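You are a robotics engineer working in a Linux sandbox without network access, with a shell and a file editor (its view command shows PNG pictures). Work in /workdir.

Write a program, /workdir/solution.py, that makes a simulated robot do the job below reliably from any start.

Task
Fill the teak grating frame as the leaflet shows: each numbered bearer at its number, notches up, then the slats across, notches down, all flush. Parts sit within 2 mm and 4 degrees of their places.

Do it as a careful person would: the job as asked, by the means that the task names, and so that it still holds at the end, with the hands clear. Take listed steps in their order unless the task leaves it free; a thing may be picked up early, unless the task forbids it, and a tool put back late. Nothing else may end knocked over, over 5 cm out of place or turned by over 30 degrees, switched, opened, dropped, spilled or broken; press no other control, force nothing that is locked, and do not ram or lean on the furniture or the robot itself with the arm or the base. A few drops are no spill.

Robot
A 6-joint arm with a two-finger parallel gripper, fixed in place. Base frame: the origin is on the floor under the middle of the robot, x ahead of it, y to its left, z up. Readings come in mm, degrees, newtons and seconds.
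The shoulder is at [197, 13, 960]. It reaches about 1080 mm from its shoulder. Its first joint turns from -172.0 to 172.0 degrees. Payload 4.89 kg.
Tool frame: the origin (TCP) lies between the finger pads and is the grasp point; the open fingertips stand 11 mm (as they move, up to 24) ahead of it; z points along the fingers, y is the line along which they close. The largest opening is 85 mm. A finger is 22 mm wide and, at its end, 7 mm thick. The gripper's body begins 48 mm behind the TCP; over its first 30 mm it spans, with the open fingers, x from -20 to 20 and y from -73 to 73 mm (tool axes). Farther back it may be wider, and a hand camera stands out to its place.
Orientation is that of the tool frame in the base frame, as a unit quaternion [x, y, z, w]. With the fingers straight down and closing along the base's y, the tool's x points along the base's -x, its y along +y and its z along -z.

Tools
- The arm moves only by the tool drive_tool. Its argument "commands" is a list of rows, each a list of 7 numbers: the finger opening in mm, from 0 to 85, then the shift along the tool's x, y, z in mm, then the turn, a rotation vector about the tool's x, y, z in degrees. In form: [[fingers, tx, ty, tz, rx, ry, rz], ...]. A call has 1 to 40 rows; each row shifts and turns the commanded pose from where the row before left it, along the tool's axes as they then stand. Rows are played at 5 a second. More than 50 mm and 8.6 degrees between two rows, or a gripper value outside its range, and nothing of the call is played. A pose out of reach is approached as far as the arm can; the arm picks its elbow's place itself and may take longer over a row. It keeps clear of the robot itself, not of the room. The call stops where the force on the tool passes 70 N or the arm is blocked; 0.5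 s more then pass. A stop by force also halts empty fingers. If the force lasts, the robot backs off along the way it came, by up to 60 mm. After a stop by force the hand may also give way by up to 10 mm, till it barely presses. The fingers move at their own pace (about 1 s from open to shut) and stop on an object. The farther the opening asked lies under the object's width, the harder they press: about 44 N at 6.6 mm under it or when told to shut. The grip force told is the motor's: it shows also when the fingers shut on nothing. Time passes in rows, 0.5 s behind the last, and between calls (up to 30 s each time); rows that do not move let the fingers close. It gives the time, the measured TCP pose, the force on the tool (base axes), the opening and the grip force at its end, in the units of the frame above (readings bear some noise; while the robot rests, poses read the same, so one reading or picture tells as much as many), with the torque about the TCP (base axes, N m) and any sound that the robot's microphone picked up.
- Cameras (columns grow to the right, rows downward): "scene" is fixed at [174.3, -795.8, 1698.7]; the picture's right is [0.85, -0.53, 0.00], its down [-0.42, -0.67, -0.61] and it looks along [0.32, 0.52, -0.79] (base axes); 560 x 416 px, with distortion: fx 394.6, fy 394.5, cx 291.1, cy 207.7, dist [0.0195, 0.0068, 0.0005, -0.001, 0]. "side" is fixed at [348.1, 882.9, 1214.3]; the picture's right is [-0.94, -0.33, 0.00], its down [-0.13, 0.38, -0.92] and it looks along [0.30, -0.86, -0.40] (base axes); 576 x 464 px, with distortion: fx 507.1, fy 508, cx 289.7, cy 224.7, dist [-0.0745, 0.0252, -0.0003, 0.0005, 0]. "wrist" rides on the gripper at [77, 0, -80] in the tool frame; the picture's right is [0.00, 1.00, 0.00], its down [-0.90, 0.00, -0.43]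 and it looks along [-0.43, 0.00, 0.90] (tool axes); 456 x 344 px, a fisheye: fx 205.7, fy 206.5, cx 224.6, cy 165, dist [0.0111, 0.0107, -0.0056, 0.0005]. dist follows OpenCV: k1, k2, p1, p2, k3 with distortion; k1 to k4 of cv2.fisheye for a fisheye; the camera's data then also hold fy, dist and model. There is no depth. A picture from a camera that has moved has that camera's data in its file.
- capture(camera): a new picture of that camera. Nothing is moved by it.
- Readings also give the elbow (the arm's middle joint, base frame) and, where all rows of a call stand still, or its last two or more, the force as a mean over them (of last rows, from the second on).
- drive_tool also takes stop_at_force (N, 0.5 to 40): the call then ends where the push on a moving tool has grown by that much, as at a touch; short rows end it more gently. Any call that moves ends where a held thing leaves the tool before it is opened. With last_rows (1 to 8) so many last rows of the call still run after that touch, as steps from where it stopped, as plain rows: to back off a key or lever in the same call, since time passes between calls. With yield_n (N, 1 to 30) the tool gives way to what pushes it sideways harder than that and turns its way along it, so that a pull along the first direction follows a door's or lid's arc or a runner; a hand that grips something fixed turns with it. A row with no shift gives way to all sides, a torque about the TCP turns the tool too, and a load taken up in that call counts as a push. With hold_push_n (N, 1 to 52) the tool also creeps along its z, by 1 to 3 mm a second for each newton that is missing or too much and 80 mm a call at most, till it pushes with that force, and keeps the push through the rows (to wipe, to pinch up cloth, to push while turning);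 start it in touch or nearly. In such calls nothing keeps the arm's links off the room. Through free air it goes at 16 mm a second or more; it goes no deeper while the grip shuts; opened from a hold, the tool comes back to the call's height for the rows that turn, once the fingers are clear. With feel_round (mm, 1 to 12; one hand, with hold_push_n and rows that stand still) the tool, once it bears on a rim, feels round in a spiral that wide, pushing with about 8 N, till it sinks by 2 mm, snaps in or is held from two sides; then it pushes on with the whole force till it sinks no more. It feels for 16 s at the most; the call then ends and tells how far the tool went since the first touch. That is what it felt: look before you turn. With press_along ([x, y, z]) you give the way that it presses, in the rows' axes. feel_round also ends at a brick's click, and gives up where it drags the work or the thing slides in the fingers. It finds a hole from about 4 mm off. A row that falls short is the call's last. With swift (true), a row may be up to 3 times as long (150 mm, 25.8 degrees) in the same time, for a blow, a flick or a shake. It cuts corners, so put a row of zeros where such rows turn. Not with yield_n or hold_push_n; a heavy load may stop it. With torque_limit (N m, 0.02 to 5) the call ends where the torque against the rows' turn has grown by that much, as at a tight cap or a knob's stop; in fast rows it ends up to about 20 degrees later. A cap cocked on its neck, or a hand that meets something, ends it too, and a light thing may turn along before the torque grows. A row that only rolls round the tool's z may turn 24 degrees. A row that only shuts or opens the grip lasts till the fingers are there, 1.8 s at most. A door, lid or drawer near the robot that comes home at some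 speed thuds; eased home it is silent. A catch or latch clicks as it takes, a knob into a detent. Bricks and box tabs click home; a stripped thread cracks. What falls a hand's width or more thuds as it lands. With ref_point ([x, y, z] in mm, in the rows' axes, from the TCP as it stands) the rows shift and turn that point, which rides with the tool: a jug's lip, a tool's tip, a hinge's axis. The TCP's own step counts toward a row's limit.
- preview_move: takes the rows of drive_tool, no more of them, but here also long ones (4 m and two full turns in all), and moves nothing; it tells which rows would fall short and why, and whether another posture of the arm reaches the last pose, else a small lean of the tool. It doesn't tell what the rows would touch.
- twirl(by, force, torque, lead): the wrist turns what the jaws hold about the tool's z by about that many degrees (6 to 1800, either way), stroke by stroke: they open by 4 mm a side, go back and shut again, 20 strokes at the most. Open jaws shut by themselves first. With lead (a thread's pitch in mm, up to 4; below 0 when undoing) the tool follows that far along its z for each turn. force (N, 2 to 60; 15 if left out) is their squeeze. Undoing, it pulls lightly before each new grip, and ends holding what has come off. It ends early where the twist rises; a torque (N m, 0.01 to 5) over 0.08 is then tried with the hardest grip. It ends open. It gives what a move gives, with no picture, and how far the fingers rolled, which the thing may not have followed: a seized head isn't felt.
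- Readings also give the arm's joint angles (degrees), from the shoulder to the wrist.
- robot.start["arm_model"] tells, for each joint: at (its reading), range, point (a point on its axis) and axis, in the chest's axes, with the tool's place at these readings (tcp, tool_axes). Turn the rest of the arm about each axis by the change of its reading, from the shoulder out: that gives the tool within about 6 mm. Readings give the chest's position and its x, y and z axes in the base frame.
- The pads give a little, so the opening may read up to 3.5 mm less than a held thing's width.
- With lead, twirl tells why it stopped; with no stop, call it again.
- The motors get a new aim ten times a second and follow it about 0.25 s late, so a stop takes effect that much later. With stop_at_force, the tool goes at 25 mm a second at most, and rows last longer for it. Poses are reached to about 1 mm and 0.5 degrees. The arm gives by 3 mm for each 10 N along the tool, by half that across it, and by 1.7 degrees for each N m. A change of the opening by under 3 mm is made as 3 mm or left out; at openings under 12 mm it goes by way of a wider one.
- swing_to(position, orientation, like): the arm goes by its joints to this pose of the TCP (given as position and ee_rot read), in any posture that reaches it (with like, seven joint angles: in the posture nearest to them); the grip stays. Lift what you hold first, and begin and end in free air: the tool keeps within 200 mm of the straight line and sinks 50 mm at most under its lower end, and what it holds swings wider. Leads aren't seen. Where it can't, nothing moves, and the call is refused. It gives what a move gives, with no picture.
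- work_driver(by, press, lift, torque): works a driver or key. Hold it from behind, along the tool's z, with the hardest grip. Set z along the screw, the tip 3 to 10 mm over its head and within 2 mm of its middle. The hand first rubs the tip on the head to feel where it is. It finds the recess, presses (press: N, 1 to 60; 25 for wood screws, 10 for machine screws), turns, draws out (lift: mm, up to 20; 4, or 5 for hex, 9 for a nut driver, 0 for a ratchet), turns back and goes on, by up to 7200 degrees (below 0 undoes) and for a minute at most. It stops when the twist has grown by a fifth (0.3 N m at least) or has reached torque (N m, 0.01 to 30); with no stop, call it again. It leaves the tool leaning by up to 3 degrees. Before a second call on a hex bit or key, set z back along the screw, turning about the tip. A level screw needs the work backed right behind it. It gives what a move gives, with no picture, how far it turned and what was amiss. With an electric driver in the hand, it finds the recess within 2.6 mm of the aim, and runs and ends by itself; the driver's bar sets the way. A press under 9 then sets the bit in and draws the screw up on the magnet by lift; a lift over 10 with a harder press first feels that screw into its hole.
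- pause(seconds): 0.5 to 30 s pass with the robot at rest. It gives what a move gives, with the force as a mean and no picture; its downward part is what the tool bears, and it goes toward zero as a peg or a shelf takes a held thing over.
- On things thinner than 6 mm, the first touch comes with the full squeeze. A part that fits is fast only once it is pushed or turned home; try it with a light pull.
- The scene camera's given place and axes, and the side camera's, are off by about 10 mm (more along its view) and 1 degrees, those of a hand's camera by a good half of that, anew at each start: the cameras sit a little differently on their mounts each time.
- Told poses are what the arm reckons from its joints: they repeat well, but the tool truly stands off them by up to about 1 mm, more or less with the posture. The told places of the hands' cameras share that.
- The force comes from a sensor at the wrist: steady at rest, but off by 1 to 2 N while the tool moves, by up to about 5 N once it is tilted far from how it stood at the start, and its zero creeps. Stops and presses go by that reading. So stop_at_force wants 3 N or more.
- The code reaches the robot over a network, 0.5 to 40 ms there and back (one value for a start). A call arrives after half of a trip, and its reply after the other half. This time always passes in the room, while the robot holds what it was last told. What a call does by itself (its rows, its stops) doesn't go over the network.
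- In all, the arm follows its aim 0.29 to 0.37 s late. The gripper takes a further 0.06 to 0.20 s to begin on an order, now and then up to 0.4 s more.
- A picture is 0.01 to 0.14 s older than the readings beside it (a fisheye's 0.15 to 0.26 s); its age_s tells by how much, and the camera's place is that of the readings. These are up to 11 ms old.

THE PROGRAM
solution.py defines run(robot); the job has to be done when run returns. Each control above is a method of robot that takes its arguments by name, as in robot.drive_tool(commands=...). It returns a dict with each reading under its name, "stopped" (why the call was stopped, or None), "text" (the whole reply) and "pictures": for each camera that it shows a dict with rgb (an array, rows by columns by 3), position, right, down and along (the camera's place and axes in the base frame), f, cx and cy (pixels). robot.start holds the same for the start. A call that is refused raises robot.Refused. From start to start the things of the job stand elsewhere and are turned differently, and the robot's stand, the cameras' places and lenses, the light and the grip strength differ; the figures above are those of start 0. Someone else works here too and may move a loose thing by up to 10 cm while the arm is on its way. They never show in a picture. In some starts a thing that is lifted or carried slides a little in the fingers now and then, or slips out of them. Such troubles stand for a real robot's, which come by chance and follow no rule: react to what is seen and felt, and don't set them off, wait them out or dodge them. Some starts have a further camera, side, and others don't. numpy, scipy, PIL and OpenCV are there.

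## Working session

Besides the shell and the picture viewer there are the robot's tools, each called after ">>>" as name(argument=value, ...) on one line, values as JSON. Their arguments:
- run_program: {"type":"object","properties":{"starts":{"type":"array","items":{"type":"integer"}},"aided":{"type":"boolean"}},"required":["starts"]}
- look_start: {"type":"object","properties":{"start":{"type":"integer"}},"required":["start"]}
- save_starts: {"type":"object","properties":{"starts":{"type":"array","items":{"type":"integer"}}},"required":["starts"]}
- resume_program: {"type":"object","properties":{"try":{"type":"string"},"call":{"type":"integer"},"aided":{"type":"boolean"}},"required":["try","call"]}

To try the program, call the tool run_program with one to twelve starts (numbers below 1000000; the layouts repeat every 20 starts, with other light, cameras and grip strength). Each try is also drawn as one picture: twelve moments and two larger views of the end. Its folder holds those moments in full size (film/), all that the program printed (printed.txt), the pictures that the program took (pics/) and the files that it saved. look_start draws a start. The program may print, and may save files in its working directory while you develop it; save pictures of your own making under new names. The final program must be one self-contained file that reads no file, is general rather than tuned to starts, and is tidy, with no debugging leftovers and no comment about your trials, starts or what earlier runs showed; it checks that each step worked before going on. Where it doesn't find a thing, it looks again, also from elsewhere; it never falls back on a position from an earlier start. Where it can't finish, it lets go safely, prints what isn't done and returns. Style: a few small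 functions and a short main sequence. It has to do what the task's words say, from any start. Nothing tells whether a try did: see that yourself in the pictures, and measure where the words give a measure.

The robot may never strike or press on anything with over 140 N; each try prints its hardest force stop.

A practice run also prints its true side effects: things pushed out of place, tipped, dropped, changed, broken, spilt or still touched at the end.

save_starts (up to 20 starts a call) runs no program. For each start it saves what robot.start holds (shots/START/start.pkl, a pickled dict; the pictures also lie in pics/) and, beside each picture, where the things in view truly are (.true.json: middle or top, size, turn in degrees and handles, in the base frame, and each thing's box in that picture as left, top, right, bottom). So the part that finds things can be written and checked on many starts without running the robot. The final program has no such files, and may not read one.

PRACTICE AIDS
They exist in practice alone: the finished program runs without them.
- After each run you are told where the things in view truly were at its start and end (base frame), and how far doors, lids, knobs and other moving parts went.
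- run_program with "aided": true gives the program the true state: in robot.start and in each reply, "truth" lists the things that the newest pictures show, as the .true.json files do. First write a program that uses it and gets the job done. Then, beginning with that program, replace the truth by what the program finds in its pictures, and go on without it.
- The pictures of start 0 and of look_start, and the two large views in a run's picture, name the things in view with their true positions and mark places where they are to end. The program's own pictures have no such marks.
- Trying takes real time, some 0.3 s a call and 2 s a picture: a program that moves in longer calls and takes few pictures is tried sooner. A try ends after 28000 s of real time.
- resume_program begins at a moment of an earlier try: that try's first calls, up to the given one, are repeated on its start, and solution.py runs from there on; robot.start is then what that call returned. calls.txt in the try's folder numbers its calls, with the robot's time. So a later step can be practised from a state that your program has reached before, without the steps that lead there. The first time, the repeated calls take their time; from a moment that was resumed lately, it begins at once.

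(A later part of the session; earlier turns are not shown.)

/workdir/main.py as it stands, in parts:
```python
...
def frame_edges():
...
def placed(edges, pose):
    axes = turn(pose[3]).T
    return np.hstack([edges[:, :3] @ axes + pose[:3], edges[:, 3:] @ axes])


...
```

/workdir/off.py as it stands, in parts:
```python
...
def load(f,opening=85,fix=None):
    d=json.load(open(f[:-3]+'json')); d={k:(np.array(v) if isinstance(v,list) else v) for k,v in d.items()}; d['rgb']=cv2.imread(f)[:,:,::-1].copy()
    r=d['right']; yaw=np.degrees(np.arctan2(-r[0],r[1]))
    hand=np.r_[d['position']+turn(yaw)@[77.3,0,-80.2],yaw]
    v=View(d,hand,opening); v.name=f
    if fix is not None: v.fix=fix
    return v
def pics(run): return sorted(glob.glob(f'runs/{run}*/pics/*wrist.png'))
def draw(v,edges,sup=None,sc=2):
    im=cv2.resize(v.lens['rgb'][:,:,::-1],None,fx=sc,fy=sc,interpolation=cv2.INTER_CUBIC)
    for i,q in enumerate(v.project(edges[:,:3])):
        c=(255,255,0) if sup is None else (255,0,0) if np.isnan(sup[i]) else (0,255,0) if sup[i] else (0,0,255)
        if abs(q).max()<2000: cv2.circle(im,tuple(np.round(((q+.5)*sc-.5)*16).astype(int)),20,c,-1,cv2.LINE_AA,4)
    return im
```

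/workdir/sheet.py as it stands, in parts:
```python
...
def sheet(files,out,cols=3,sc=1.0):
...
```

```bash
cd /workdir && cat main.py
```

```text
"""Fill the teak grating frame: bearers 1 to 6, then the seven slats from left to right.

Lengths are in mm, angles in degrees. A pose is [x, y, z, yaw]. The hand always points
straight down; its own frame has the TCP as origin, z up and the camera on the -x side.
"""
from dataclasses import dataclass

import cv2
import numpy as np
from scipy.spatial.transform import Rotation

# The kit. The frame's x runs from its long rail to its short one, and its z = 0 is its top.
PITCH, WIDTH, HEIGHT, SLOT, TONGUE = 34.0, 15.0, 18.0, 16.6, 10.0
INNER_X, INNER_Y, TAPER, RAIL = 111.6, 138.8, 0.15, 28.1
FRAME_HEIGHT, BOARD_Y = 27.0, 205.0
SLAT_LENGTH = 241.8
BEARER_LENGTHS = 319.5 - 2 * TAPER * PITCH * np.arange(6)

TIP = 24.0          # the nearly shut fingertips stand this far under the TCP
NARROW = 23.0       # opening that fits round one bar and between its neighbours
WORK_HEIGHT = 765   # first guess at the frame's top; measured before anything is touched
FLIP = Rotation.from_euler("y", 180, degrees=True)


class Trouble(Exception):
    """The job cannot go on."""


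def log(*a):
    print(*[np.round(x, 2).tolist() if isinstance(x, (np.ndarray, float)) else x for x in a])


# ---------------------------------------------------------------- poses

def turn(yaw):
    c, s = np.cos(np.radians(yaw)), np.sin(np.radians(yaw))
    return np.array([[c, -s, 0], [s, c, 0], [0, 0, 1]])


def compose(pose, local):
    """The pose `local`, given in the axes of `pose`, in the axes that `pose` is given in."""
    return np.r_[pose[:3] + turn(pose[3]) @ local[:3], pose[3] + local[3]]


def inverse(pose):
    return np.r_[-turn(-pose[3]) @ pose[:3], -pose[3]]


def wrap(angle, period=360):
    return (angle + period / 2) % period - period / 2


# ---------------------------------------------------------------- the arm

class Arm:
    def __init__(self, robot):
        self.robot, self.reading, self.opening = robot, robot.start, 85.0

    @property
    def axes(self):
        return Rotation.from_quat(self.reading["ee_rot"]) * FLIP

    @property
    def pose(self):
        ahead = self.axes.apply([1, 0, 0])
        return np.r_[self.reading["position"], np.degrees(np.arctan2(ahead[1], ahead[0]))]

    def drive(self, rows, **guard):
        """Play the rows and come to rest; False where the arm was stopped."""
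        rows = [[self.opening, *map(float, row)] for row in [*rows, np.zeros(6)]]
        for first in range(0, len(rows), 40):
            self.reading = self.robot.drive_tool(commands=rows[first:first + 40], **guard)
            if self.reading["stopped"]:
                if not guard: log("   STOP", self.reading["stopped"])
                if not guard and "left the tool" not in self.reading["stopped"]:
                    raise Trouble("the arm met something")
                return False
        return True

    def move(self, *poses, step=40.0):
        """Go in straight lines through the poses."""
        place, axes, rows = self.pose[:3], self.axes * FLIP, []
        for pose in poses:
            shift = pose[:3] - place
            spin = (axes.inv() * Rotation.from_matrix(turn(pose[3])) * FLIP).as_rotvec(degrees=True)
            count = int(max(np.linalg.norm(shift) / step, np.linalg.norm(spin) / 8)) + 1
            for _ in range(count):
                rows.append(np.r_[axes.inv().apply(shift), spin] / count)
                axes = axes * Rotation.from_rotvec(spin / count, degrees=True)
            place = pose[:3]
        return self.drive(rows)

    def settle(self, pose, tolerance=0.3):
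        """Reach a pose closely. Joints stick over tiny steps, so each try takes a run-up."""
        for k in range(6):
            self.move(pose + [2, 2, 3, 1], pose)
            error = self.pose - pose
            if np.hypot(*error[:2]) < tolerance and abs(wrap(error[3])) < tolerance / 3:
                break
        log("   settle", k, error)

    def rise(self, z, step=20.0):
        count = int(abs(z - self.pose[2]) / step) + 1
        return self.drive([[0, 0, (self.pose[2] - z) / count, 0, 0, 0]] * count)

    def lower(self, z, force=4.0, step=2.0):
        """Go straight down to z; False where something was met on the way."""
        count = int(abs(z - self.pose[2]) / step) + 1
        return self.drive([[0, 0, (self.pose[2] - z) / count, 0, 0, 0]] * count, stop_at_force=force)

    def fingers(self, opening):
        self.opening = opening
        self.drive([np.zeros(6)])

    def touch(self, lowest):
        """Press down lightly with the fingertips; the height of what they meet, or None."""
        if self.lower(lowest + TIP):
            return None
        self.drive([[0, 0, 1, 0, 0, 0]] * 2)
        return self.pose[2] - TIP


# ---------------------------------------------------------------- pictures

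class View:
    """A wrist picture. `fix` (turn and shift in the camera's axes) corrects the told mounting."""

    def __init__(self, picture, hand, opening):
        self.lens, self.hand, self.opening = picture, hand, opening
        self.place = np.array(picture["position"], float)
        self.axes = Rotation.from_matrix(np.array([picture[k] for k in ("right", "down", "along")]).T)
        self.rgb = cv2.GaussianBlur(picture["rgb"].astype(np.float32), (0, 0), 0.6)
        self.fix = np.zeros(6)

    def centre(self):
        return self.place + self.axes.apply(self.fix[3:])

    def project(self, points):
        axes = self.axes * Rotation.from_rotvec(self.fix[:3], degrees=True)
        ray = (points - self.centre()) @ axes.as_matrix()
        radius = np.hypot(ray[..., 0], ray[..., 1]) + 1e-9
        angle = np.arctan2(radius, ray[..., 2])
        scale = angle * np.polyval([*self.lens["dist"][::-1], 1], angle ** 2) / radius
        return (ray[..., :2] * scale[..., None] * [self.lens["f"], self.lens["fy"]]
                + [self.lens["cx"], self.lens["cy"]])

    def sees(self, points):
        """Which points lie inside the picture and are not behind the hand."""
        pixel = self.project(points)
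        rows, columns = self.rgb.shape[:2]
        inside = ((np.hypot(pixel[..., 0] - self.lens["cx"], pixel[..., 1] - self.lens["cy"]) < 0.48 * columns)
                  & (pixel[..., 1] > 3) & (pixel[..., 1] < rows - 4))
        eye = (self.centre() - self.hand[:3]) @ turn(self.hand[3])
        ray = (points - self.centre()) @ turn(self.hand[3])
        slope = ray[..., 1:] / np.maximum(ray[..., :1], 1e-6)
        before = eye[2] + slope[..., 1] * (-14 - eye[0]) < -TIP - 2
        between = ((abs(eye[1] + slope[..., 0] * (12 - eye[0])) < self.opening / 2 - 1.5)
                   & (eye[2] + slope[..., 1] * (20 - eye[0]) < 42))
        return inside & (before | between)

    def sample(self, pixels):
        pixels = pixels.astype(np.float32)
        return cv2.remap(self.rgb, pixels[..., 0], pixels[..., 1], cv2.INTER_CUBIC)

    def teak(self, points):
        """How teak-coloured a grid of points looks, from 0 to 1; NaN where it is not seen."""
        def redness(rgb):
            return np.log((np.maximum(rgb[..., 0], 0) + 8) / (np.maximum(rgb[..., 1], 0) + 8))
        upper = self.rgb[:len(self.rgb) * 2 // 3]
        pale = np.percentile(redness(upper)[upper[..., 1] > np.median(upper[..., 1])], 30)
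        value = np.clip((redness(self.sample(self.project(points))) - pale - 0.08) / 0.22, 0, 1)
        return np.where(self.sees(points), value, np.nan)


def grid(centre, half_x, half_y, cell):
    x, y = np.meshgrid(np.arange(-half_x, half_x + 1, cell), np.arange(-half_y, half_y + 1, cell), indexing="ij")
    return np.stack([x, y, 0 * x], -1) + centre[:3]


def edge(start, end, normal, count):
    """Sample points (x, y, z and the outward normal) along an upper edge of an upright face."""
    along = np.linspace(start, end, count + 2)[1:-1]
    return np.hstack([along, np.tile([*normal, 0] / np.hypot(*normal), (count, 1))])


def mirrored(edges, *axes):
    edges = np.vstack(edges)
    for axis in axes:
        edges = np.vstack([edges, edges * np.where(np.arange(6) % 3 == axis, -1, 1)])
    return edges


def frame_edges():
    half, back = SLOT / 2, INNER_X + TONGUE
    rails = [edge((INNER_X + RAIL, 0, 0), (INNER_X + RAIL, 75, 0), (1, 0), 8)]
    for y in PITCH * np.arange(3.0):
        rails += [edge((INNER_X, y + half, 0), (INNER_X, y + PITCH - half, 0), (-1, 0), 3)]
    sides = [edge((-135, INNER_Y + RAIL + 135 * TAPER, 0), (135, INNER_Y + RAIL - 135 * TAPER, 0), (TAPER, 1), 25)]
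    for y in PITCH * np.arange(-3.0, 4):
        sides += [mirrored([edge((back, y - half, 0), (back, y + half, 0), (-1, 0), 2),
                            edge((INNER_X, y + half, 0), (back, y + half, 0), (0, -1), 2)], 0)]
        ends = [(x, INNER_Y - TAPER * x, 0) for x in (y - PITCH / 2 + half, y + PITCH / 2 - half)]
        sides += [edge(*ends, (-TAPER, -1), 3)]
    for x in PITCH * np.arange(-2.5, 3):
        for side in (-1, 1):
            wall, mouth = x + side * half, INNER_Y - TAPER * (x + side * half)
            sides += [edge((wall, mouth, 0), (wall, mouth + TONGUE, 0), (-side, 0), 2)]
    return np.vstack([mirrored(rails, 0, 1), mirrored(sides, 1)])


def bar_edges(length, notched):
    """The edges round a bar's top, whose middle is the origin."""
    end, side = length / 2, WIDTH / 2
    edges = [edge((end, 0, 0), (end, side, 0), (1, 0), 3)]
    if not notched:
        return mirrored(edges + [edge((0, side, 0), (end, side, 0), (0, 1), 20)], 0, 1)
    starts = PITCH * np.arange(4) + SLOT / 2
    for start, stop in zip(starts, [*starts[1:] - SLOT, end]):
        edges += [edge((start, side, 0), (stop, side, 0), (0, 1), int((stop - start) / 4)),
                  edge((start, 0, 0), (start, side, 0), (-1, 0), 1)]
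        if stop < end:
            edges += [edge((stop, 0, 0), (stop, side, 0), (1, 0), 1)]
    return mirrored(edges, 0, 1)


def placed(edges, pose):
    axes = turn(pose[3]).T
    return np.hstack([edges[:, :3] @ axes + pose[:3], edges[:, 3:] @ axes])


class Match:
    """Where a view shows the given edges, each sought within `reach` pixels across itself."""

    def __init__(self, view, edges, reach):
        points, normals = edges[:, :3], edges[:, 3:]
        pixel = view.project(points)
        along = view.project(points + np.cross([0, 0, 0.5], normals)) - pixel
        along /= np.linalg.norm(along, axis=1, keepdims=True)
        across = along[:, ::-1] * [-1, 1]
        scale = ((view.project(points + normals) - pixel) * across).sum(1)
        across *= np.sign(scale)[:, None]
        steps = np.arange(-reach - 1, reach + 1.1, 0.25)
        line = pixel[:, None] + steps[:, None] * across[:, None]
        profile = sum(view.sample(line + k * along[:, None]) for k in (-1, 0, 1)) / 3
        contrast, steps = np.linalg.norm(profile[:, 4:] - profile[:, :-4], axis=2), steps[2:-2]
        left, middle, right = contrast[:, :-2], contrast[:, 1:-1], contrast[:, 2:]
        peaks = middle * (middle >= left) * (middle > right)
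        best = np.arange(len(edges)), np.argmax(peaks * np.exp(-0.5 * (steps[1:-1] / reach) ** 2), axis=1)
        bend = np.minimum(left[best] - 2 * middle[best] + right[best], -1e-6)
        offset = steps[1:-1][best[1]] + 0.125 * (left[best] - right[best]) / bend
        # An upright face that shows as a thin strip blurs into its own upper edge.
        face = ((view.project(points - [0, 0, HEIGHT / 2]) - pixel) * across).sum(1)
        self.visible = view.sees(points) & (abs(scale) > 0.3) & ((face < 0.2) | (face > 3))
        self.found = self.visible & (peaks[best] > 5)
        self.view, self.across, self.pixel = view, across, pixel + offset[:, None] * across

    def errors(self, edges):
        return ((self.view.project(edges[:, :3]) - self.pixel) * self.across).sum(1)


def fit(views, model, start, spread, reaches):
    """Adjust the numbers `start`, each known to about `spread`, till model(numbers) lies on the
    pictures' edges. Gives the numbers and, by view and edge, 1 (seen there), 0 (not) or NaN (hidden)."""
    numbers = start = np.array(start, float)
    stiffness = np.ones(len(start)) / np.square(spread)

    def errors(values):
        edges = model(values)
        return np.concatenate([m.errors(edges)[m.found] for m in matches])

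    for reach in reaches:
        edges = model(numbers)
        matches = [Match(view, edges, reach) for view in views]
        now = errors(numbers)
        slopes = np.array([(errors(numbers + step) - now) / 0.01 for step in 0.01 * np.eye(len(start))])
        change = np.zeros(len(start))
        for width in np.geomspace(reach, reach / 5, 8):
            weighted = slopes / (1 + ((now + change @ slopes) / width) ** 2)
            change = np.linalg.solve(weighted @ slopes.T + np.diag(stiffness),
                                     stiffness * (start - numbers) - weighted @ now)
        numbers = numbers + change
    edges = model(numbers)
    return numbers, np.array([np.where(m.visible, m.found & (abs(m.errors(edges)) < 1), np.nan) for m in matches])


def share(support):
    seen = support[~np.isnan(support)]
    return seen.mean() if len(seen) else 0.0


# ---------------------------------------------------------------- the frame

def frame_zone(points, margin):
    """Which points, in the frame's axes, lie within the frame's opening grown by the margin."""
    x, y = points[..., 0], points[..., 1]
    return (abs(x) < INNER_X + margin) & (abs(y) < INNER_Y - TAPER * x + margin)


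def spot_frame(view, heights):
    """The frame's rough pose in one view, or None."""
    best, pose, cell = 0.45, None, 4
    patch = grid(np.zeros(3), 240, 240, cell)
    for z in heights:
        points = grid(np.r_[view.centre()[:2], z] + [100, 0, 0], 600, 600, cell)
        teak = np.nan_to_num(view.teak(points) - 0.5).astype(np.float32)
        for yaw in range(-180, 180, 3):
            local = patch @ turn(yaw)
            rails = frame_zone(local, RAIL) & ~frame_zone(local, 0)
            around = frame_zone(local, RAIL + 12) & ~rails & ~frame_zone(local, -40)
            pattern = (rails / rails.sum() - around / around.sum()).astype(np.float32)
            _, score, _, (column, row) = cv2.minMaxLoc(cv2.matchTemplate(teak, pattern, cv2.TM_CCORR))
            if score > best:
                best, pose = score, np.r_[points[row + len(patch) // 2, column + len(patch) // 2], yaw]
    log("spot", best, pose)
    return pose


@dataclass
class Bar:
    pose: np.ndarray    # the middle of its top
    length: float

    @property
    def notched(self):
        return self.length > SLAT_LENGTH + 10


def strips(points, cell):
    """Split a patch of teak into straight strips of a bar's width: (middle, yaw, length)."""
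    while len(points) * cell ** 2 > 0.5 * SLAT_LENGTH * WIDTH:
        best = 0, 0, 0
        pattern = np.r_[[-1] * 6, [1] * 15, [-1] * 6]
        for yaw in np.arange(-90, 90, 1.0):
            across = points @ turn(yaw)[:2, 1]
            low = across.min() - 30
            score = np.convolve(np.bincount((across - low + 0.5).astype(int), minlength=len(pattern)), pattern, "same")
            best = max(best, (score.max(), yaw, low + score.argmax()))
        score, yaw, middle = best
        if score * cell ** 2 < 0.3 * SLAT_LENGTH * WIDTH:
            return
        along, across = (points @ turn(yaw)[:2, :2] - [0, middle]).T
        ordered = np.sort(along[abs(across) < 5])
        run = max(np.split(ordered, np.flatnonzero(np.diff(ordered) > 8) + 1), key=len)
        yield turn(yaw)[:2, :2] @ [(run[0] + run[-1]) / 2, middle], yaw, run[-1] - run[0] + cell
        points = points[(abs(across) > WIDTH / 2 + 2) | (along < run[0]) | (along > run[-1])]


class Job:
    def __init__(self, robot):
        self.robot, self.arm = robot, Arm(robot)
        self.fix, self.mounts = np.zeros(6), []
        self.frame, self.loose = None, []

    def look(self):
        arm = self.arm
        arm.drive([np.zeros(6)])
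        view = View(self.robot.capture(camera="wrist")["pictures"]["wrist"], arm.pose, arm.reading["width"])
        view.fix = self.fix
        self.mounts.append((arm.axes.inv().apply(view.place - arm.pose[:3]), (arm.axes.inv() * view.axes).as_quat()))
        return view

    def look_at_hand(self):
        """A view whose coordinates are those of the hand."""
        view = self.look()
        places, axes = zip(*self.mounts)
        view.place, view.axes, view.hand = np.mean(places, axis=0), Rotation.from_quat(axes).mean(), np.zeros(4)
        return view

    def over_frame(self, x, y, z, yaw=0):
        return compose(self.frame, np.array([x, y, z, yaw], float))

    def find_frame(self):
        arm, high = self.arm, WORK_HEIGHT + 320
        arm.rise(max(high, arm.pose[2]))
        for x, y in (650, 0), (750, 0), (650, 300), (650, -300), (500, 0):
            arm.move(np.array([x, y, high, 0]))
            self.frame = spot_frame(self.look(), WORK_HEIGHT + np.array([-30, 0, 30]))
            if self.frame is not None:
                arm.move(self.over_frame(30, 0, 240))
                view = self.look()
                self.frame, support = fit([view], lambda pose: placed(frame_edges(), pose), self.frame, 30, (9, 6, 4, 3, 2))
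                log("frame", self.frame, share(support))
                if share(support) > 0.6:
                    return view
                arm.rise(high)
        raise Trouble("the frame was not found")

    def calibrate(self, first_view):
        """Feel the frame's height, then measure its pose and the camera's mounting together."""
        arm, views, edges = self.arm, [first_view], frame_edges()
        arm.opening = 0.0
        arm.move(self.over_frame(-INNER_X - RAIL / 2 - 4, 0, TIP + 40))
        top = arm.touch(self.frame[2] - 25)
        if top is None:
            raise Trouble("the frame's top was not felt")
        log("top", top)
        self.fix[3:] = first_view.axes.inv().apply([0, 0, top - self.frame[2]])
        self.frame[2] = top
        arm.rise(top + 100)
        arm.opening = 85.0

        def model(numbers):
            self.fix[:] = numbers[4:]
            return placed(edges, numbers[:4])

        for spot in ((-30, 70, 80, 0), (-30, -70, 80, 0), (0, 0, 130, -30), (0, 0, 130, 45),
                     (60, 20, 80, 90), (-60, -20, 80, 90), (85,0,50,90), (-85,0,50,90), (0,0,50,90), (-29,102,55,0), (-29,0,55,0),(-29,-102,55,0)):
            arm.move(self.over_frame(*spot))
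            views.append(self.look())
            numbers, support = fit(views, model, np.r_[self.frame, self.fix], [5, 5, 1e-3, 1, .5, .5, .5, 5, 5, 5], (7, 4, 2, 1.5))
            self.frame = numbers[:4]
            log("calib", numbers, np.array([share(s) for s in support]))
        if min(map(share, support)) < 0.6:
            raise Trouble("the frame could not be measured")

    def survey(self):
        """Find the loose bars on the bench."""
        arm, views = self.arm, []
        arm.opening = 85.0
        arm.rise(self.frame[2] + 290)
        for y in 560, 410, 260, -260, -410, -560:
            arm.move(self.over_frame(0, y, 290))
            views.append(self.look())
        self.loose = self.find_bars(views, self.frame, 480, 800)
        for b in self.loose: log("loose", b.pose, b.length)

    def find_bars(self, views, around, half_x, half_y):
        cell, top = 1.5, self.frame[2] - FRAME_HEIGHT + HEIGHT
        points = grid(np.r_[around[:2], top - HEIGHT / 2], half_x, half_y, cell)
        maps = np.array([view.teak(points) for view in views])
        slant = np.array([np.linalg.norm(points - view.centre(), axis=-1) for view in views])
        teak = np.take_along_axis(maps, np.where(np.isnan(maps), np.inf, slant).argmin(0)[None], 0)[0] > 0.5
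        teak &= ~frame_zone((points - self.frame[:3]) @ turn(self.frame[3]), RAIL + 8)
        count, labels = cv2.connectedComponents(teak.astype(np.uint8))
        bars = []
        for label in np.flatnonzero(np.bincount(labels.ravel()) > 500)[1:]:
            for middle, yaw, length in strips(points[labels == label][:, :2], cell):
                if SLAT_LENGTH - 15 < length < BEARER_LENGTHS[0] + 15:
                    bars.append(Bar(np.r_[middle, top, yaw], length))
        return bars

    def measure(self, bar, view, length_spread):
        """Fit a lying bar to a close view; False where it is not there."""
        shape = bar_edges(bar.length, bar.notched)
        ends = abs(shape[:, 0]) > bar.length / 2 - 0.01

        def model(numbers):
            edges = shape.copy()
            edges[ends, 0] *= numbers[4] / bar.length
            return placed(edges, numbers[:4])

        spread = np.array([10, 10, 0.01, 5, length_spread])
        numbers, support = fit([view], model, np.r_[bar.pose, bar.length], spread, (5, 3, 2))
        log("   measure", numbers, share(support), share(support[:, ends]))
        if share(support) < 0.6 or share(support[:, ends]) < 0.5:
            return False
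        bar.pose, bar.length = numbers[:4], numbers[4]
        return True

    def pick(self, length, grip):
        """Take the loose bar of this length; its pose in the hand, or None."""
        arm = self.arm
        fitting = [bar for bar in self.loose if abs(bar.length - length) < (5 if length > SLAT_LENGTH else 12)]
        if not fitting:
            return None
        bar = min(fitting, key=lambda bar: abs(bar.pose[1] - self.frame[1]))
        self.loose = [other for other in self.loose if other is not bar]
        arm.opening = NARROW
        above = compose(bar.pose, np.array([-25, 0, 150, 0]))
        arm.move(np.r_[arm.pose[:2], above[2], arm.pose[3]], above)
        if not self.measure(bar, self.look(), 10) or abs(bar.length - length) > 4:
            return None
        bar.length = length
        arm.move(compose(bar.pose, inverse(grip)) + [0, 0, 25, 0])
        if not self.measure(bar, self.look(), 0.01):
            return None
        target = compose(bar.pose, inverse(grip))
        arm.settle(target + [0, 0, 18, 0], 0.6)
        if not arm.lower(target[2], force=6, step=4):
            arm.rise(above[2])
            return None
        arm.fingers(0.0)
        held = compose(inverse(arm.pose), bar.pose) * [1, 0, 1, 0]
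        log("   grip", arm.reading["width"], held)
        held = self.check_hand(length, held)
        arm.rise(self.frame[2] + 25 + HEIGHT - grip[2])
        return self.check_hand(length, held) if held is not None else None

    def check_hand(self, length, held):
        if not 10 < self.arm.reading["width"] < 17:
            log("   LOST", self.arm.reading["width"])
            return None
        shape = bar_edges(length, length > SLAT_LENGTH)
        ends = abs(shape[:, 3]) > 0.5
        numbers, support = fit([self.look_at_hand()], lambda pose: placed(shape, pose), held, np.array([10, 3, 0.01, 3]), (5, 3, 2))
        log("   hand", numbers, numbers - held, share(support), share(support[:, ends]), self.arm.reading["width"])
        return numbers

    def insert(self, length, held, seat):
        arm = self.arm
        notched = length > SLAT_LENGTH
        target = compose(seat, inverse(held))
        z = arm.pose[2]
        arm.move(np.r_[self.frame[0], arm.pose[1], z, arm.pose[3]], np.r_[target[:2], z, target[3]])
        for dx, dy in (0, 0), (0, 0), (0.6, 0), (-0.6, 0), (0, 0.6), (0, -0.6):
            held = self.check_hand(length, held)
            if held is None:
                return False
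            target = compose(compose(seat, np.array([dx, dy, 0, 0])), inverse(held))
            arm.settle(target + [0, 0, HEIGHT + 3, 0])
            goal = target[2] + 0.7 if notched else self.frame[2] + TIP + 0.7
            free = arm.lower(goal, step=1.5)
            log("   insert", free, arm.pose - target, arm.pose[2] - goal, arm.reading["force"], arm.reading["moment"])
            if arm.pose[2] < goal + 1.2:
                arm.fingers(NARROW)
                arm.rise(self.frame[2] + TIP + 20)
                return True
            arm.rise(target[2] + HEIGHT + 10)
        raise Trouble("a bar would not go in")

    def press(self, seat):
        arm = self.arm
        arm.opening = 0.0
        arm.move(seat + [0, 0, TIP + 15, 0])
        top = arm.touch(self.frame[2] - 4)
        log("   press", top and top - self.frame[2], arm.reading["force"])
        arm.rise(self.frame[2] + TIP + 40)
        return top is not None and top < self.frame[2] + 1.2


def run(robot):
    job = Job(robot)
    try:
        job.calibrate(job.find_frame())
        job.survey()
        parts = [(f"bearer {i + 1}", BEARER_LENGTHS[i], [PITCH * (i - 2.5), 0, 0, 90], [0, 0, 12 - TIP, 0]) for i in range(6)]
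        parts += [(f"slat {i + 1}", SLAT_LENGTH, [0, PITCH * (3 - i), 0, 0], [29, 0, 5.5 - TIP, 0]) for i in range(7)]
        for name, length, seat, grip in parts:
            seat = job.over_frame(*seat)
            for attempt in range(3):
                log(name, job.arm.reading["time_s"])
                held = job.pick(length, np.array(grip, float))
                if held is not None and job.insert(length, held, seat):
                    job.press(seat)
                    break
                log("RETRY")
                job.arm.fingers(NARROW)
                robot.capture(camera="scene")
                job.survey()
            else:
                raise Trouble(name + " is not in")
    except Trouble as trouble:
        print("Not done:", trouble)
    job.arm.rise(job.arm.pose[2] + 120)
    job.look()
```

```bash
cd /workdir && cat off.py sheet.py && ls runs | tail -20 && ls v | tail -30
```

```text
import glob,json,importlib,sys
import numpy as np, cv2
from main import *
from sheet import sheet
np.set_printoptions(suppress=True,precision=2,linewidth=200)
def load(f,opening=85,fix=None):
    d=json.load(open(f[:-3]+'json')); d={k:(np.array(v) if isinstance(v,list) else v) for k,v in d.items()}; d['rgb']=cv2.imread(f)[:,:,::-1].copy()
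    r=d['right']; yaw=np.degrees(np.arctan2(-r[0],r[1]))
    hand=np.r_[d['position']+turn(yaw)@[77.3,0,-80.2],yaw]
    v=View(d,hand,opening); v.name=f
    if fix is not None: v.fix=fix
    return v
def pics(run): return sorted(glob.glob(f'runs/{run}*/pics/*wrist.png'))
def draw(v,edges,sup=None,sc=2):
    im=cv2.resize(v.lens['rgb'][:,:,::-1],None,fx=sc,fy=sc,interpolation=cv2.INTER_CUBIC)
    for i,q in enumerate(v.project(edges[:,:3])):
        c=(255,255,0) if sup is None else (255,0,0) if np.isnan(sup[i]) else (0,255,0) if sup[i] else (0,0,255)
        if abs(q).max()<2000: cv2.circle(im,tuple(np.round(((q+.5)*sc-.5)*16).astype(int)),20,c,-1,cv2.LINE_AA,4)
    return im
import sys,cv2,numpy as np
def sheet(files,out,cols=3,sc=1.0):
    ims=[]
    for f in files:
        im=cv2.imread(f) if isinstance(f,str) else f
        if sc!=1: im=cv2.resize(im,None,fx=sc,fy=sc,interpolation=cv2.INTER_CUBIC)
        im=im.copy()
        if isinstance(f,str): cv2.putText(im,f.split('/')[-1][:-4],(3,14),0,0.5,(0,255,255),1)
        ims.append(im)
    h=max(i.shape[0] for i in ims); w=max(i.shape[1] for i in ims)
    ims=[cv2.copyMakeBorder(i,0,h-i.shape[0],0,w-i.shape[1],0) for i in ims]
    while len(ims)%cols: ims.append(np.zeros_like(ims[0]))
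    cv2.imwrite(out,np.vstack([np.hstack(ims[i:i+cols]) for i in range(0,len(ims),cols)]))
if __name__=='__main__':
    sheet(sys.argv[4:],sys.argv[1],int(sys.argv[2]),float(sys.argv[3]))
002_start7
003_start0
004_start0
005_start0
006_start0
007_start0
008_start0
008_start11
008_start14
008_start4
008_start6
008_start7
a.png
b.png
sc0.png
sc18.png
sc9.png
```

```bash
cd /workdir && cat runs/008_start7/printed.txt | head -30; python3 sheet.py v/a.png 3 1.0 $(ls runs/008_start7/pics/*wrist.png | head -6); ls runs/008_start7/ runs/008_start7/pics | head -60
```

```text
spot 0.58 [748.6, 55.2, 765.0, 0.0]
frame [737.67, 53.96, 760.48, -0.19] 0.64
top 767.3
calib [736.57, 53.04, 767.3, 0.22, 0.3, -0.07, -0.56, 0.95, 3.98, -5.84] [0.64, 0.42]
calib [736.18, 52.08, 767.3, -0.06, 0.38, -0.36, -0.43, 1.66, 4.26, -5.53] [0.66, 0.4, 0.43]
calib [735.33, 47.1, 767.3, -0.06, 0.47, -0.46, -0.46, -2.71, 4.1, -6.45] [0.66, 0.38, 0.44, 0.52]
calib [736.25, 49.2, 767.3, 0.31, 0.17, -0.19, -0.61, -2.26, 3.21, -7.68] [0.7, 0.35, 0.41, 0.53, 0.44]
calib [736.61, 49.77, 767.3, 0.39, 0.18, 0.12, -0.65, -3.39, 3.69, -7.79] [0.67, 0.34, 0.35, 0.52, 0.51, 0.53]
calib [736.06, 49.85, 767.3, 0.26, 0.02, -0.23, -0.57, -1.77, 2.6, -8.58] [0.65, 0.37, 0.27, 0.53, 0.56, 0.56, 0.43]
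calib [736.14, 50.44, 767.3, 0.55, -0.15, -0.05, -0.84, -2.12, 2.08, -9.2] [0.57, 0.43, 0.27, 0.47, 0.51, 0.52, 0.45, 0.39]
calib [736.12, 50.43, 767.3, 0.65, -0.24, 0.04, -0.96, -2.5, 1.75, -9.36] [0.56, 0.43, 0.26, 0.5, 0.53, 0.55, 0.46, 0.37, 0.44]
calib [736.2, 50.5, 767.3, 0.67, -0.28, 0.05, -0.94, -2.59, 1.6, -9.35] [0.56, 0.44, 0.26, 0.48, 0.53, 0.55, 0.43, 0.37, 0.43, 0.32]
calib [736.43, 50.88, 767.3, 0.52, -0.22, 0.13, -0.79, -3.2, 2.06, -9.04] [0.57, 0.44, 0.26, 0.46, 0.48, 0.53, 0.46, 0.36, 0.43, 0.32, 0.46]
calib [736.38, 50.73, 767.3, 0.48, -0.17, 0.19, -0.74, -3.41, 2.17, -8.78] [0.6, 0.4, 0.26, 0.5, 0.51, 0.53, 0.44, 0.34, 0.44, 0.32, 0.47, 0.46]
calib [736.3, 50.21, 767.3, 0.25, 0.0, 0.04, -0.59, -2.74, 2.84, -8.4] [0.7, 0.35, 0.29, 0.52, 0.54, 0.53, 0.41, 0.28, 0.44, 0.31, 0.48, 0.45, 0.34]
Not done: the frame could not be measured
runs/008_start7/:
calls.txt
film
film.png
pics
printed.txt
solution.py

runs/008_start7/pics:
000_scene.json
000_scene.png
000_side.json
000_side.png
000_wrist.json
000_wrist.png
005_wrist.json
005_wrist.png
008_wrist.json
008_wrist.png
017_wrist.json
017_wrist.png
021_wrist.json
021_wrist.png
024_wrist.json
024_wrist.png
028_wrist.json
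028_wrist.png
031_wrist.json
031_wrist.png
035_wrist.json
035_wrist.png
038_wrist.json
038_wrist.png
042_wrist.json
042_wrist.png
045_wrist.json
045_wrist.png
049_wrist.json
049_wrist.png
052_wrist.json
052_wrist.png
056_wrist.json
056_wrist.png
059_wrist.json
059_wrist.png
```

View /workdir/v/a.png

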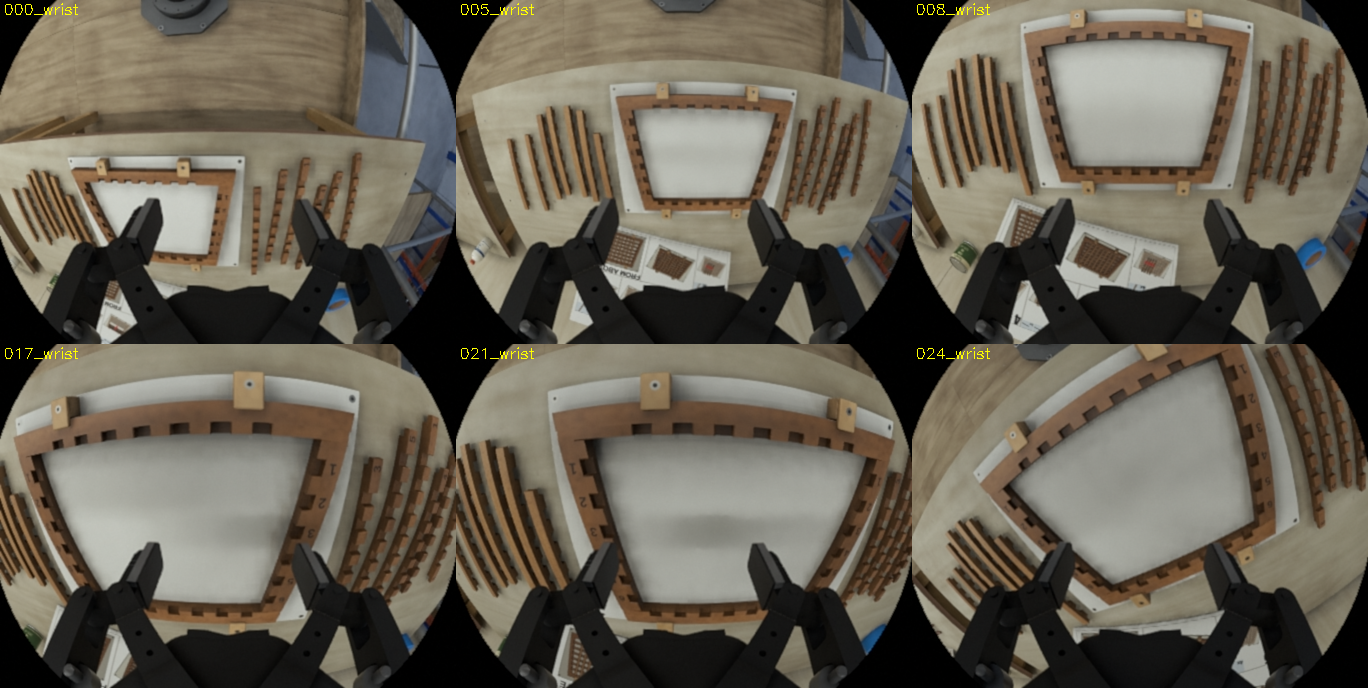

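```bash
cd /workdir && cat > t.py <<'E'
from off import *
P=pics('008_start7')
v=load(P[2])
ims=[]
for st in ([748.6,55.2,765,0],[737.67,53.96,760.48,-0.19]):
    ims.append(draw(v,placed(frame_edges(),np.array(st,float))))
v=load(P[3])
for st in ([751,50,767,0],[737.67,53.96,760.48,-0.19]):
    ims.append(draw(v,placed(frame_edges(),np.array(st,float))))
sheet(ims,'v/a.png',2)
E
python3 t.py; python3 -c "
import json,glob
for s in range(20):
    d=json.load(open(glob.glob(f'shots/{s}/pics/*scene.true.json')[0]))
    t=d if isinstance(d,list) else d.get('things',d)
    for x in t:
        if 'frame' in x.get('name',''): print(s,x)
" | cut -c1-250
```

```text
(no output)
```

View /workdir/v/a.png

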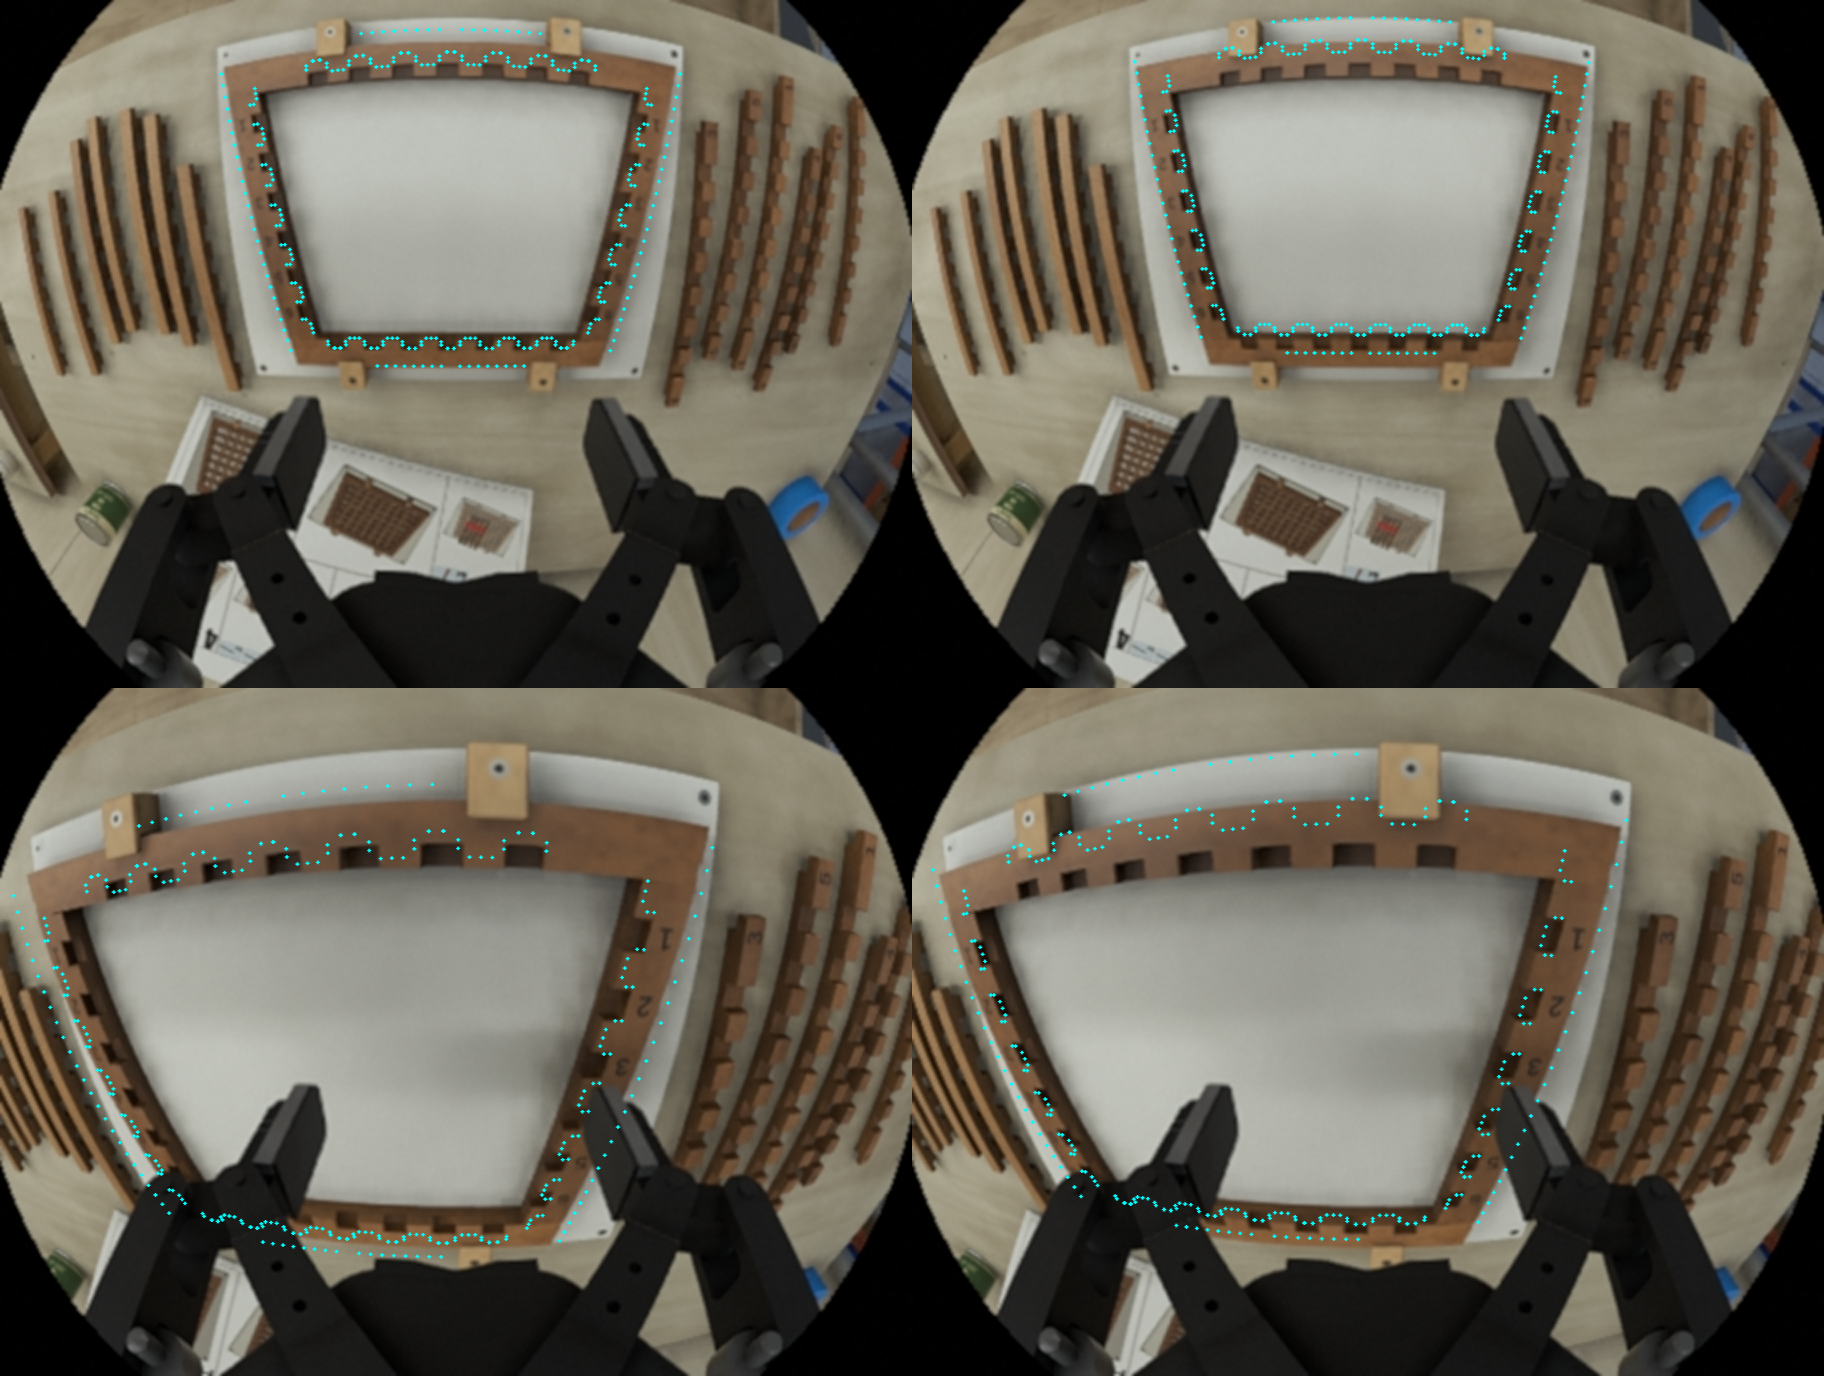

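```bash
cd /workdir && ls shots/7 shots/7/pics; python3 -c "
import json,glob
d=json.load(open(glob.glob('shots/7/pics/*scene*.true.json')[0])); print(json.dumps(d)[:1500])
"
```

```text
shots/7:
pics
start.pkl

shots/7/pics:
000_scene.json
000_scene.png
000_scene.true.json
000_side.json
000_side.png
000_side.true.json
000_wrist.json
000_wrist.png
000_wrist.true.json
{"time_s": 0.0, "things": [{"name": "grating bearer", "centre": [747.0, 378.0, 749.0], "size": [320.0, 15.0, 18.0], "yaw": 1.0, "tilt": 0, "foot_top_z": [740.0, 758.0], "box": [122, 117, 215, 186]}, {"name": "grating bearer", "centre": [726.0, 527.0, 749.0], "size": [309.0, 15.0, 18.0], "yaw": 10.0, "tilt": 0, "foot_top_z": [740.0, 758.0], "box": [90, 96, 169, 166]}, {"name": "grating bearer", "centre": [802.0, 292.0, 749.0], "size": [299.0, 15.0, 18.0], "yaw": 4.0, "tilt": 0, "foot_top_z": [740.0, 758.0], "box": [166, 121, 245, 189]}, {"name": "grating bearer", "centre": [794.0, 429.0, 749.0], "size": [289.0, 15.0, 18.0], "yaw": 0.0, "tilt": 0, "foot_top_z": [740.0, 758.0], "box": [130, 104, 211, 163]}, {"name": "grating bearer", "centre": [752.0, 333.0, 749.0], "size": [279.0, 15.0, 18.0], "yaw": 0.0, "tilt": 0, "foot_top_z": [740.0, 758.0], "box": [141, 127, 223, 188]}, {"name": "grating bearer", "centre": [752.0, 462.0, 749.0], "size": [268.0, 15.0, 18.0], "yaw": 0.0, "tilt": 0, "foot_top_z": [740.0, 758.0], "box": [125, 108, 191, 158]}, {"name": "grating slat", "centre": [813.0, -190.0, 749.0], "size": [242.0, 15.0, 18.0], "yaw": 2.0, "tilt": 0, "foot_top_z": [740.0, 758.0], "box": [320, 213, 382, 286]}, {"name": "grating slat", "centre": [758.0, -230.0, 749.0], "size": [242.0, 15.0, 18.0], "yaw": 0.0, "tilt": 0, "foot_top_z": [740.0, 758.0], "box": [317, 236, 386, 313]}, {"name": "grating slat", "centre":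 [745.0, -262.0, 749.0], "size": [242.0, 15.0, 18.0], "yaw": 1.0, 
```

```bash
cd /workdir && python3 -c "
import json,glob
for s in range(20):
    d=json.load(open(glob.glob(f'shots/{s}/pics/*scene*.true.json')[0]))['things']
    print(s,[int(x['size'][0]) for x in d if 'grating' in x['name']],[(x['name'],x['centre'],x['size'],x['yaw']) for x in d if 'grating' not in x['name'] and ('frame' in x['name'] or 'board' in x['name'])])
d=json.load(open(glob.glob(f'shots/7/pics/*scene*.true.json')[0]))
print([x['name'] for x in d['things']], d.keys())
"; python3 sheet.py v/a.png 3 1.3 $(ls runs/008_start0/pics/*wrist.png | sed -n 3,5p) $(ls runs/008_start7/pics/*wrist.png | sed -n 3,5p)
```

```text
0 [320, 309, 299, 289, 279, 268, 242, 242, 242, 242, 242, 242, 242] []
1 [320, 309, 299, 289, 279, 268, 242, 242, 242, 242, 242, 242, 242] []
2 [320, 309, 299, 289, 279, 268, 242, 242, 242, 242, 242, 242, 242] []
3 [320, 309, 299, 289, 279, 268, 242, 242, 242, 242, 242, 242, 242] []
4 [320, 309, 299, 289, 279, 268, 242, 242, 242, 242, 242, 242, 242] []
5 [320, 309, 299, 289, 279, 268, 242, 242, 242, 242, 242, 242, 242] []
6 [320, 309, 299, 289, 279, 268, 242, 242, 242, 242, 242, 242, 242] []
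7 [320, 309, 299, 289, 279, 268, 242, 242, 242, 242, 242, 242, 242] []
8 [320, 309, 299, 289, 279, 268, 242, 242, 242, 242, 242, 242, 242] []
9 [320, 309, 299, 289, 279, 268, 242, 242, 242, 242, 242, 242, 242] []
10 [320, 309, 299, 289, 279, 268, 242, 242, 242, 242, 242, 242, 242] []
11 [320, 309, 299, 289, 279, 268, 242, 242, 242, 242, 242, 242, 242] []
12 [320, 309, 299, 289, 279, 268, 242, 242, 242, 242, 242, 242, 242] []
13 [320, 309, 299, 289, 279, 268, 242, 242, 242, 242, 242, 242, 242] []
14 [320, 309, 299, 289, 279, 268, 242, 242, 242, 242, 242, 242, 242] []
15 [320, 309, 299, 289, 279, 268, 242, 242, 242, 242, 242, 242, 242] []
16 [320, 309, 299, 289, 279, 268, 242, 242, 242, 242, 242, 242, 242] []
17 [320, 309, 299, 289, 279, 268, 242, 242, 242, 242, 242, 242, 242] []
18 [320, 309, 299, 289, 279, 268, 242, 242, 242, 242, 242, 242, 242] []
19 [320, 309, 299, 289, 279, 268, 242, 242, 242, 242, 242, 242, 242] []
['grating bearer', 'grating bearer', 'grating bearer', 'grating bearer', 'grating bearer', 'grating bearer', 'grating slat', 'grating slat', 'grating slat', 'grating slat', 'grating slat', 'grating slat', 'grating slat'] dict_keys(['time_s', 'things'])
```

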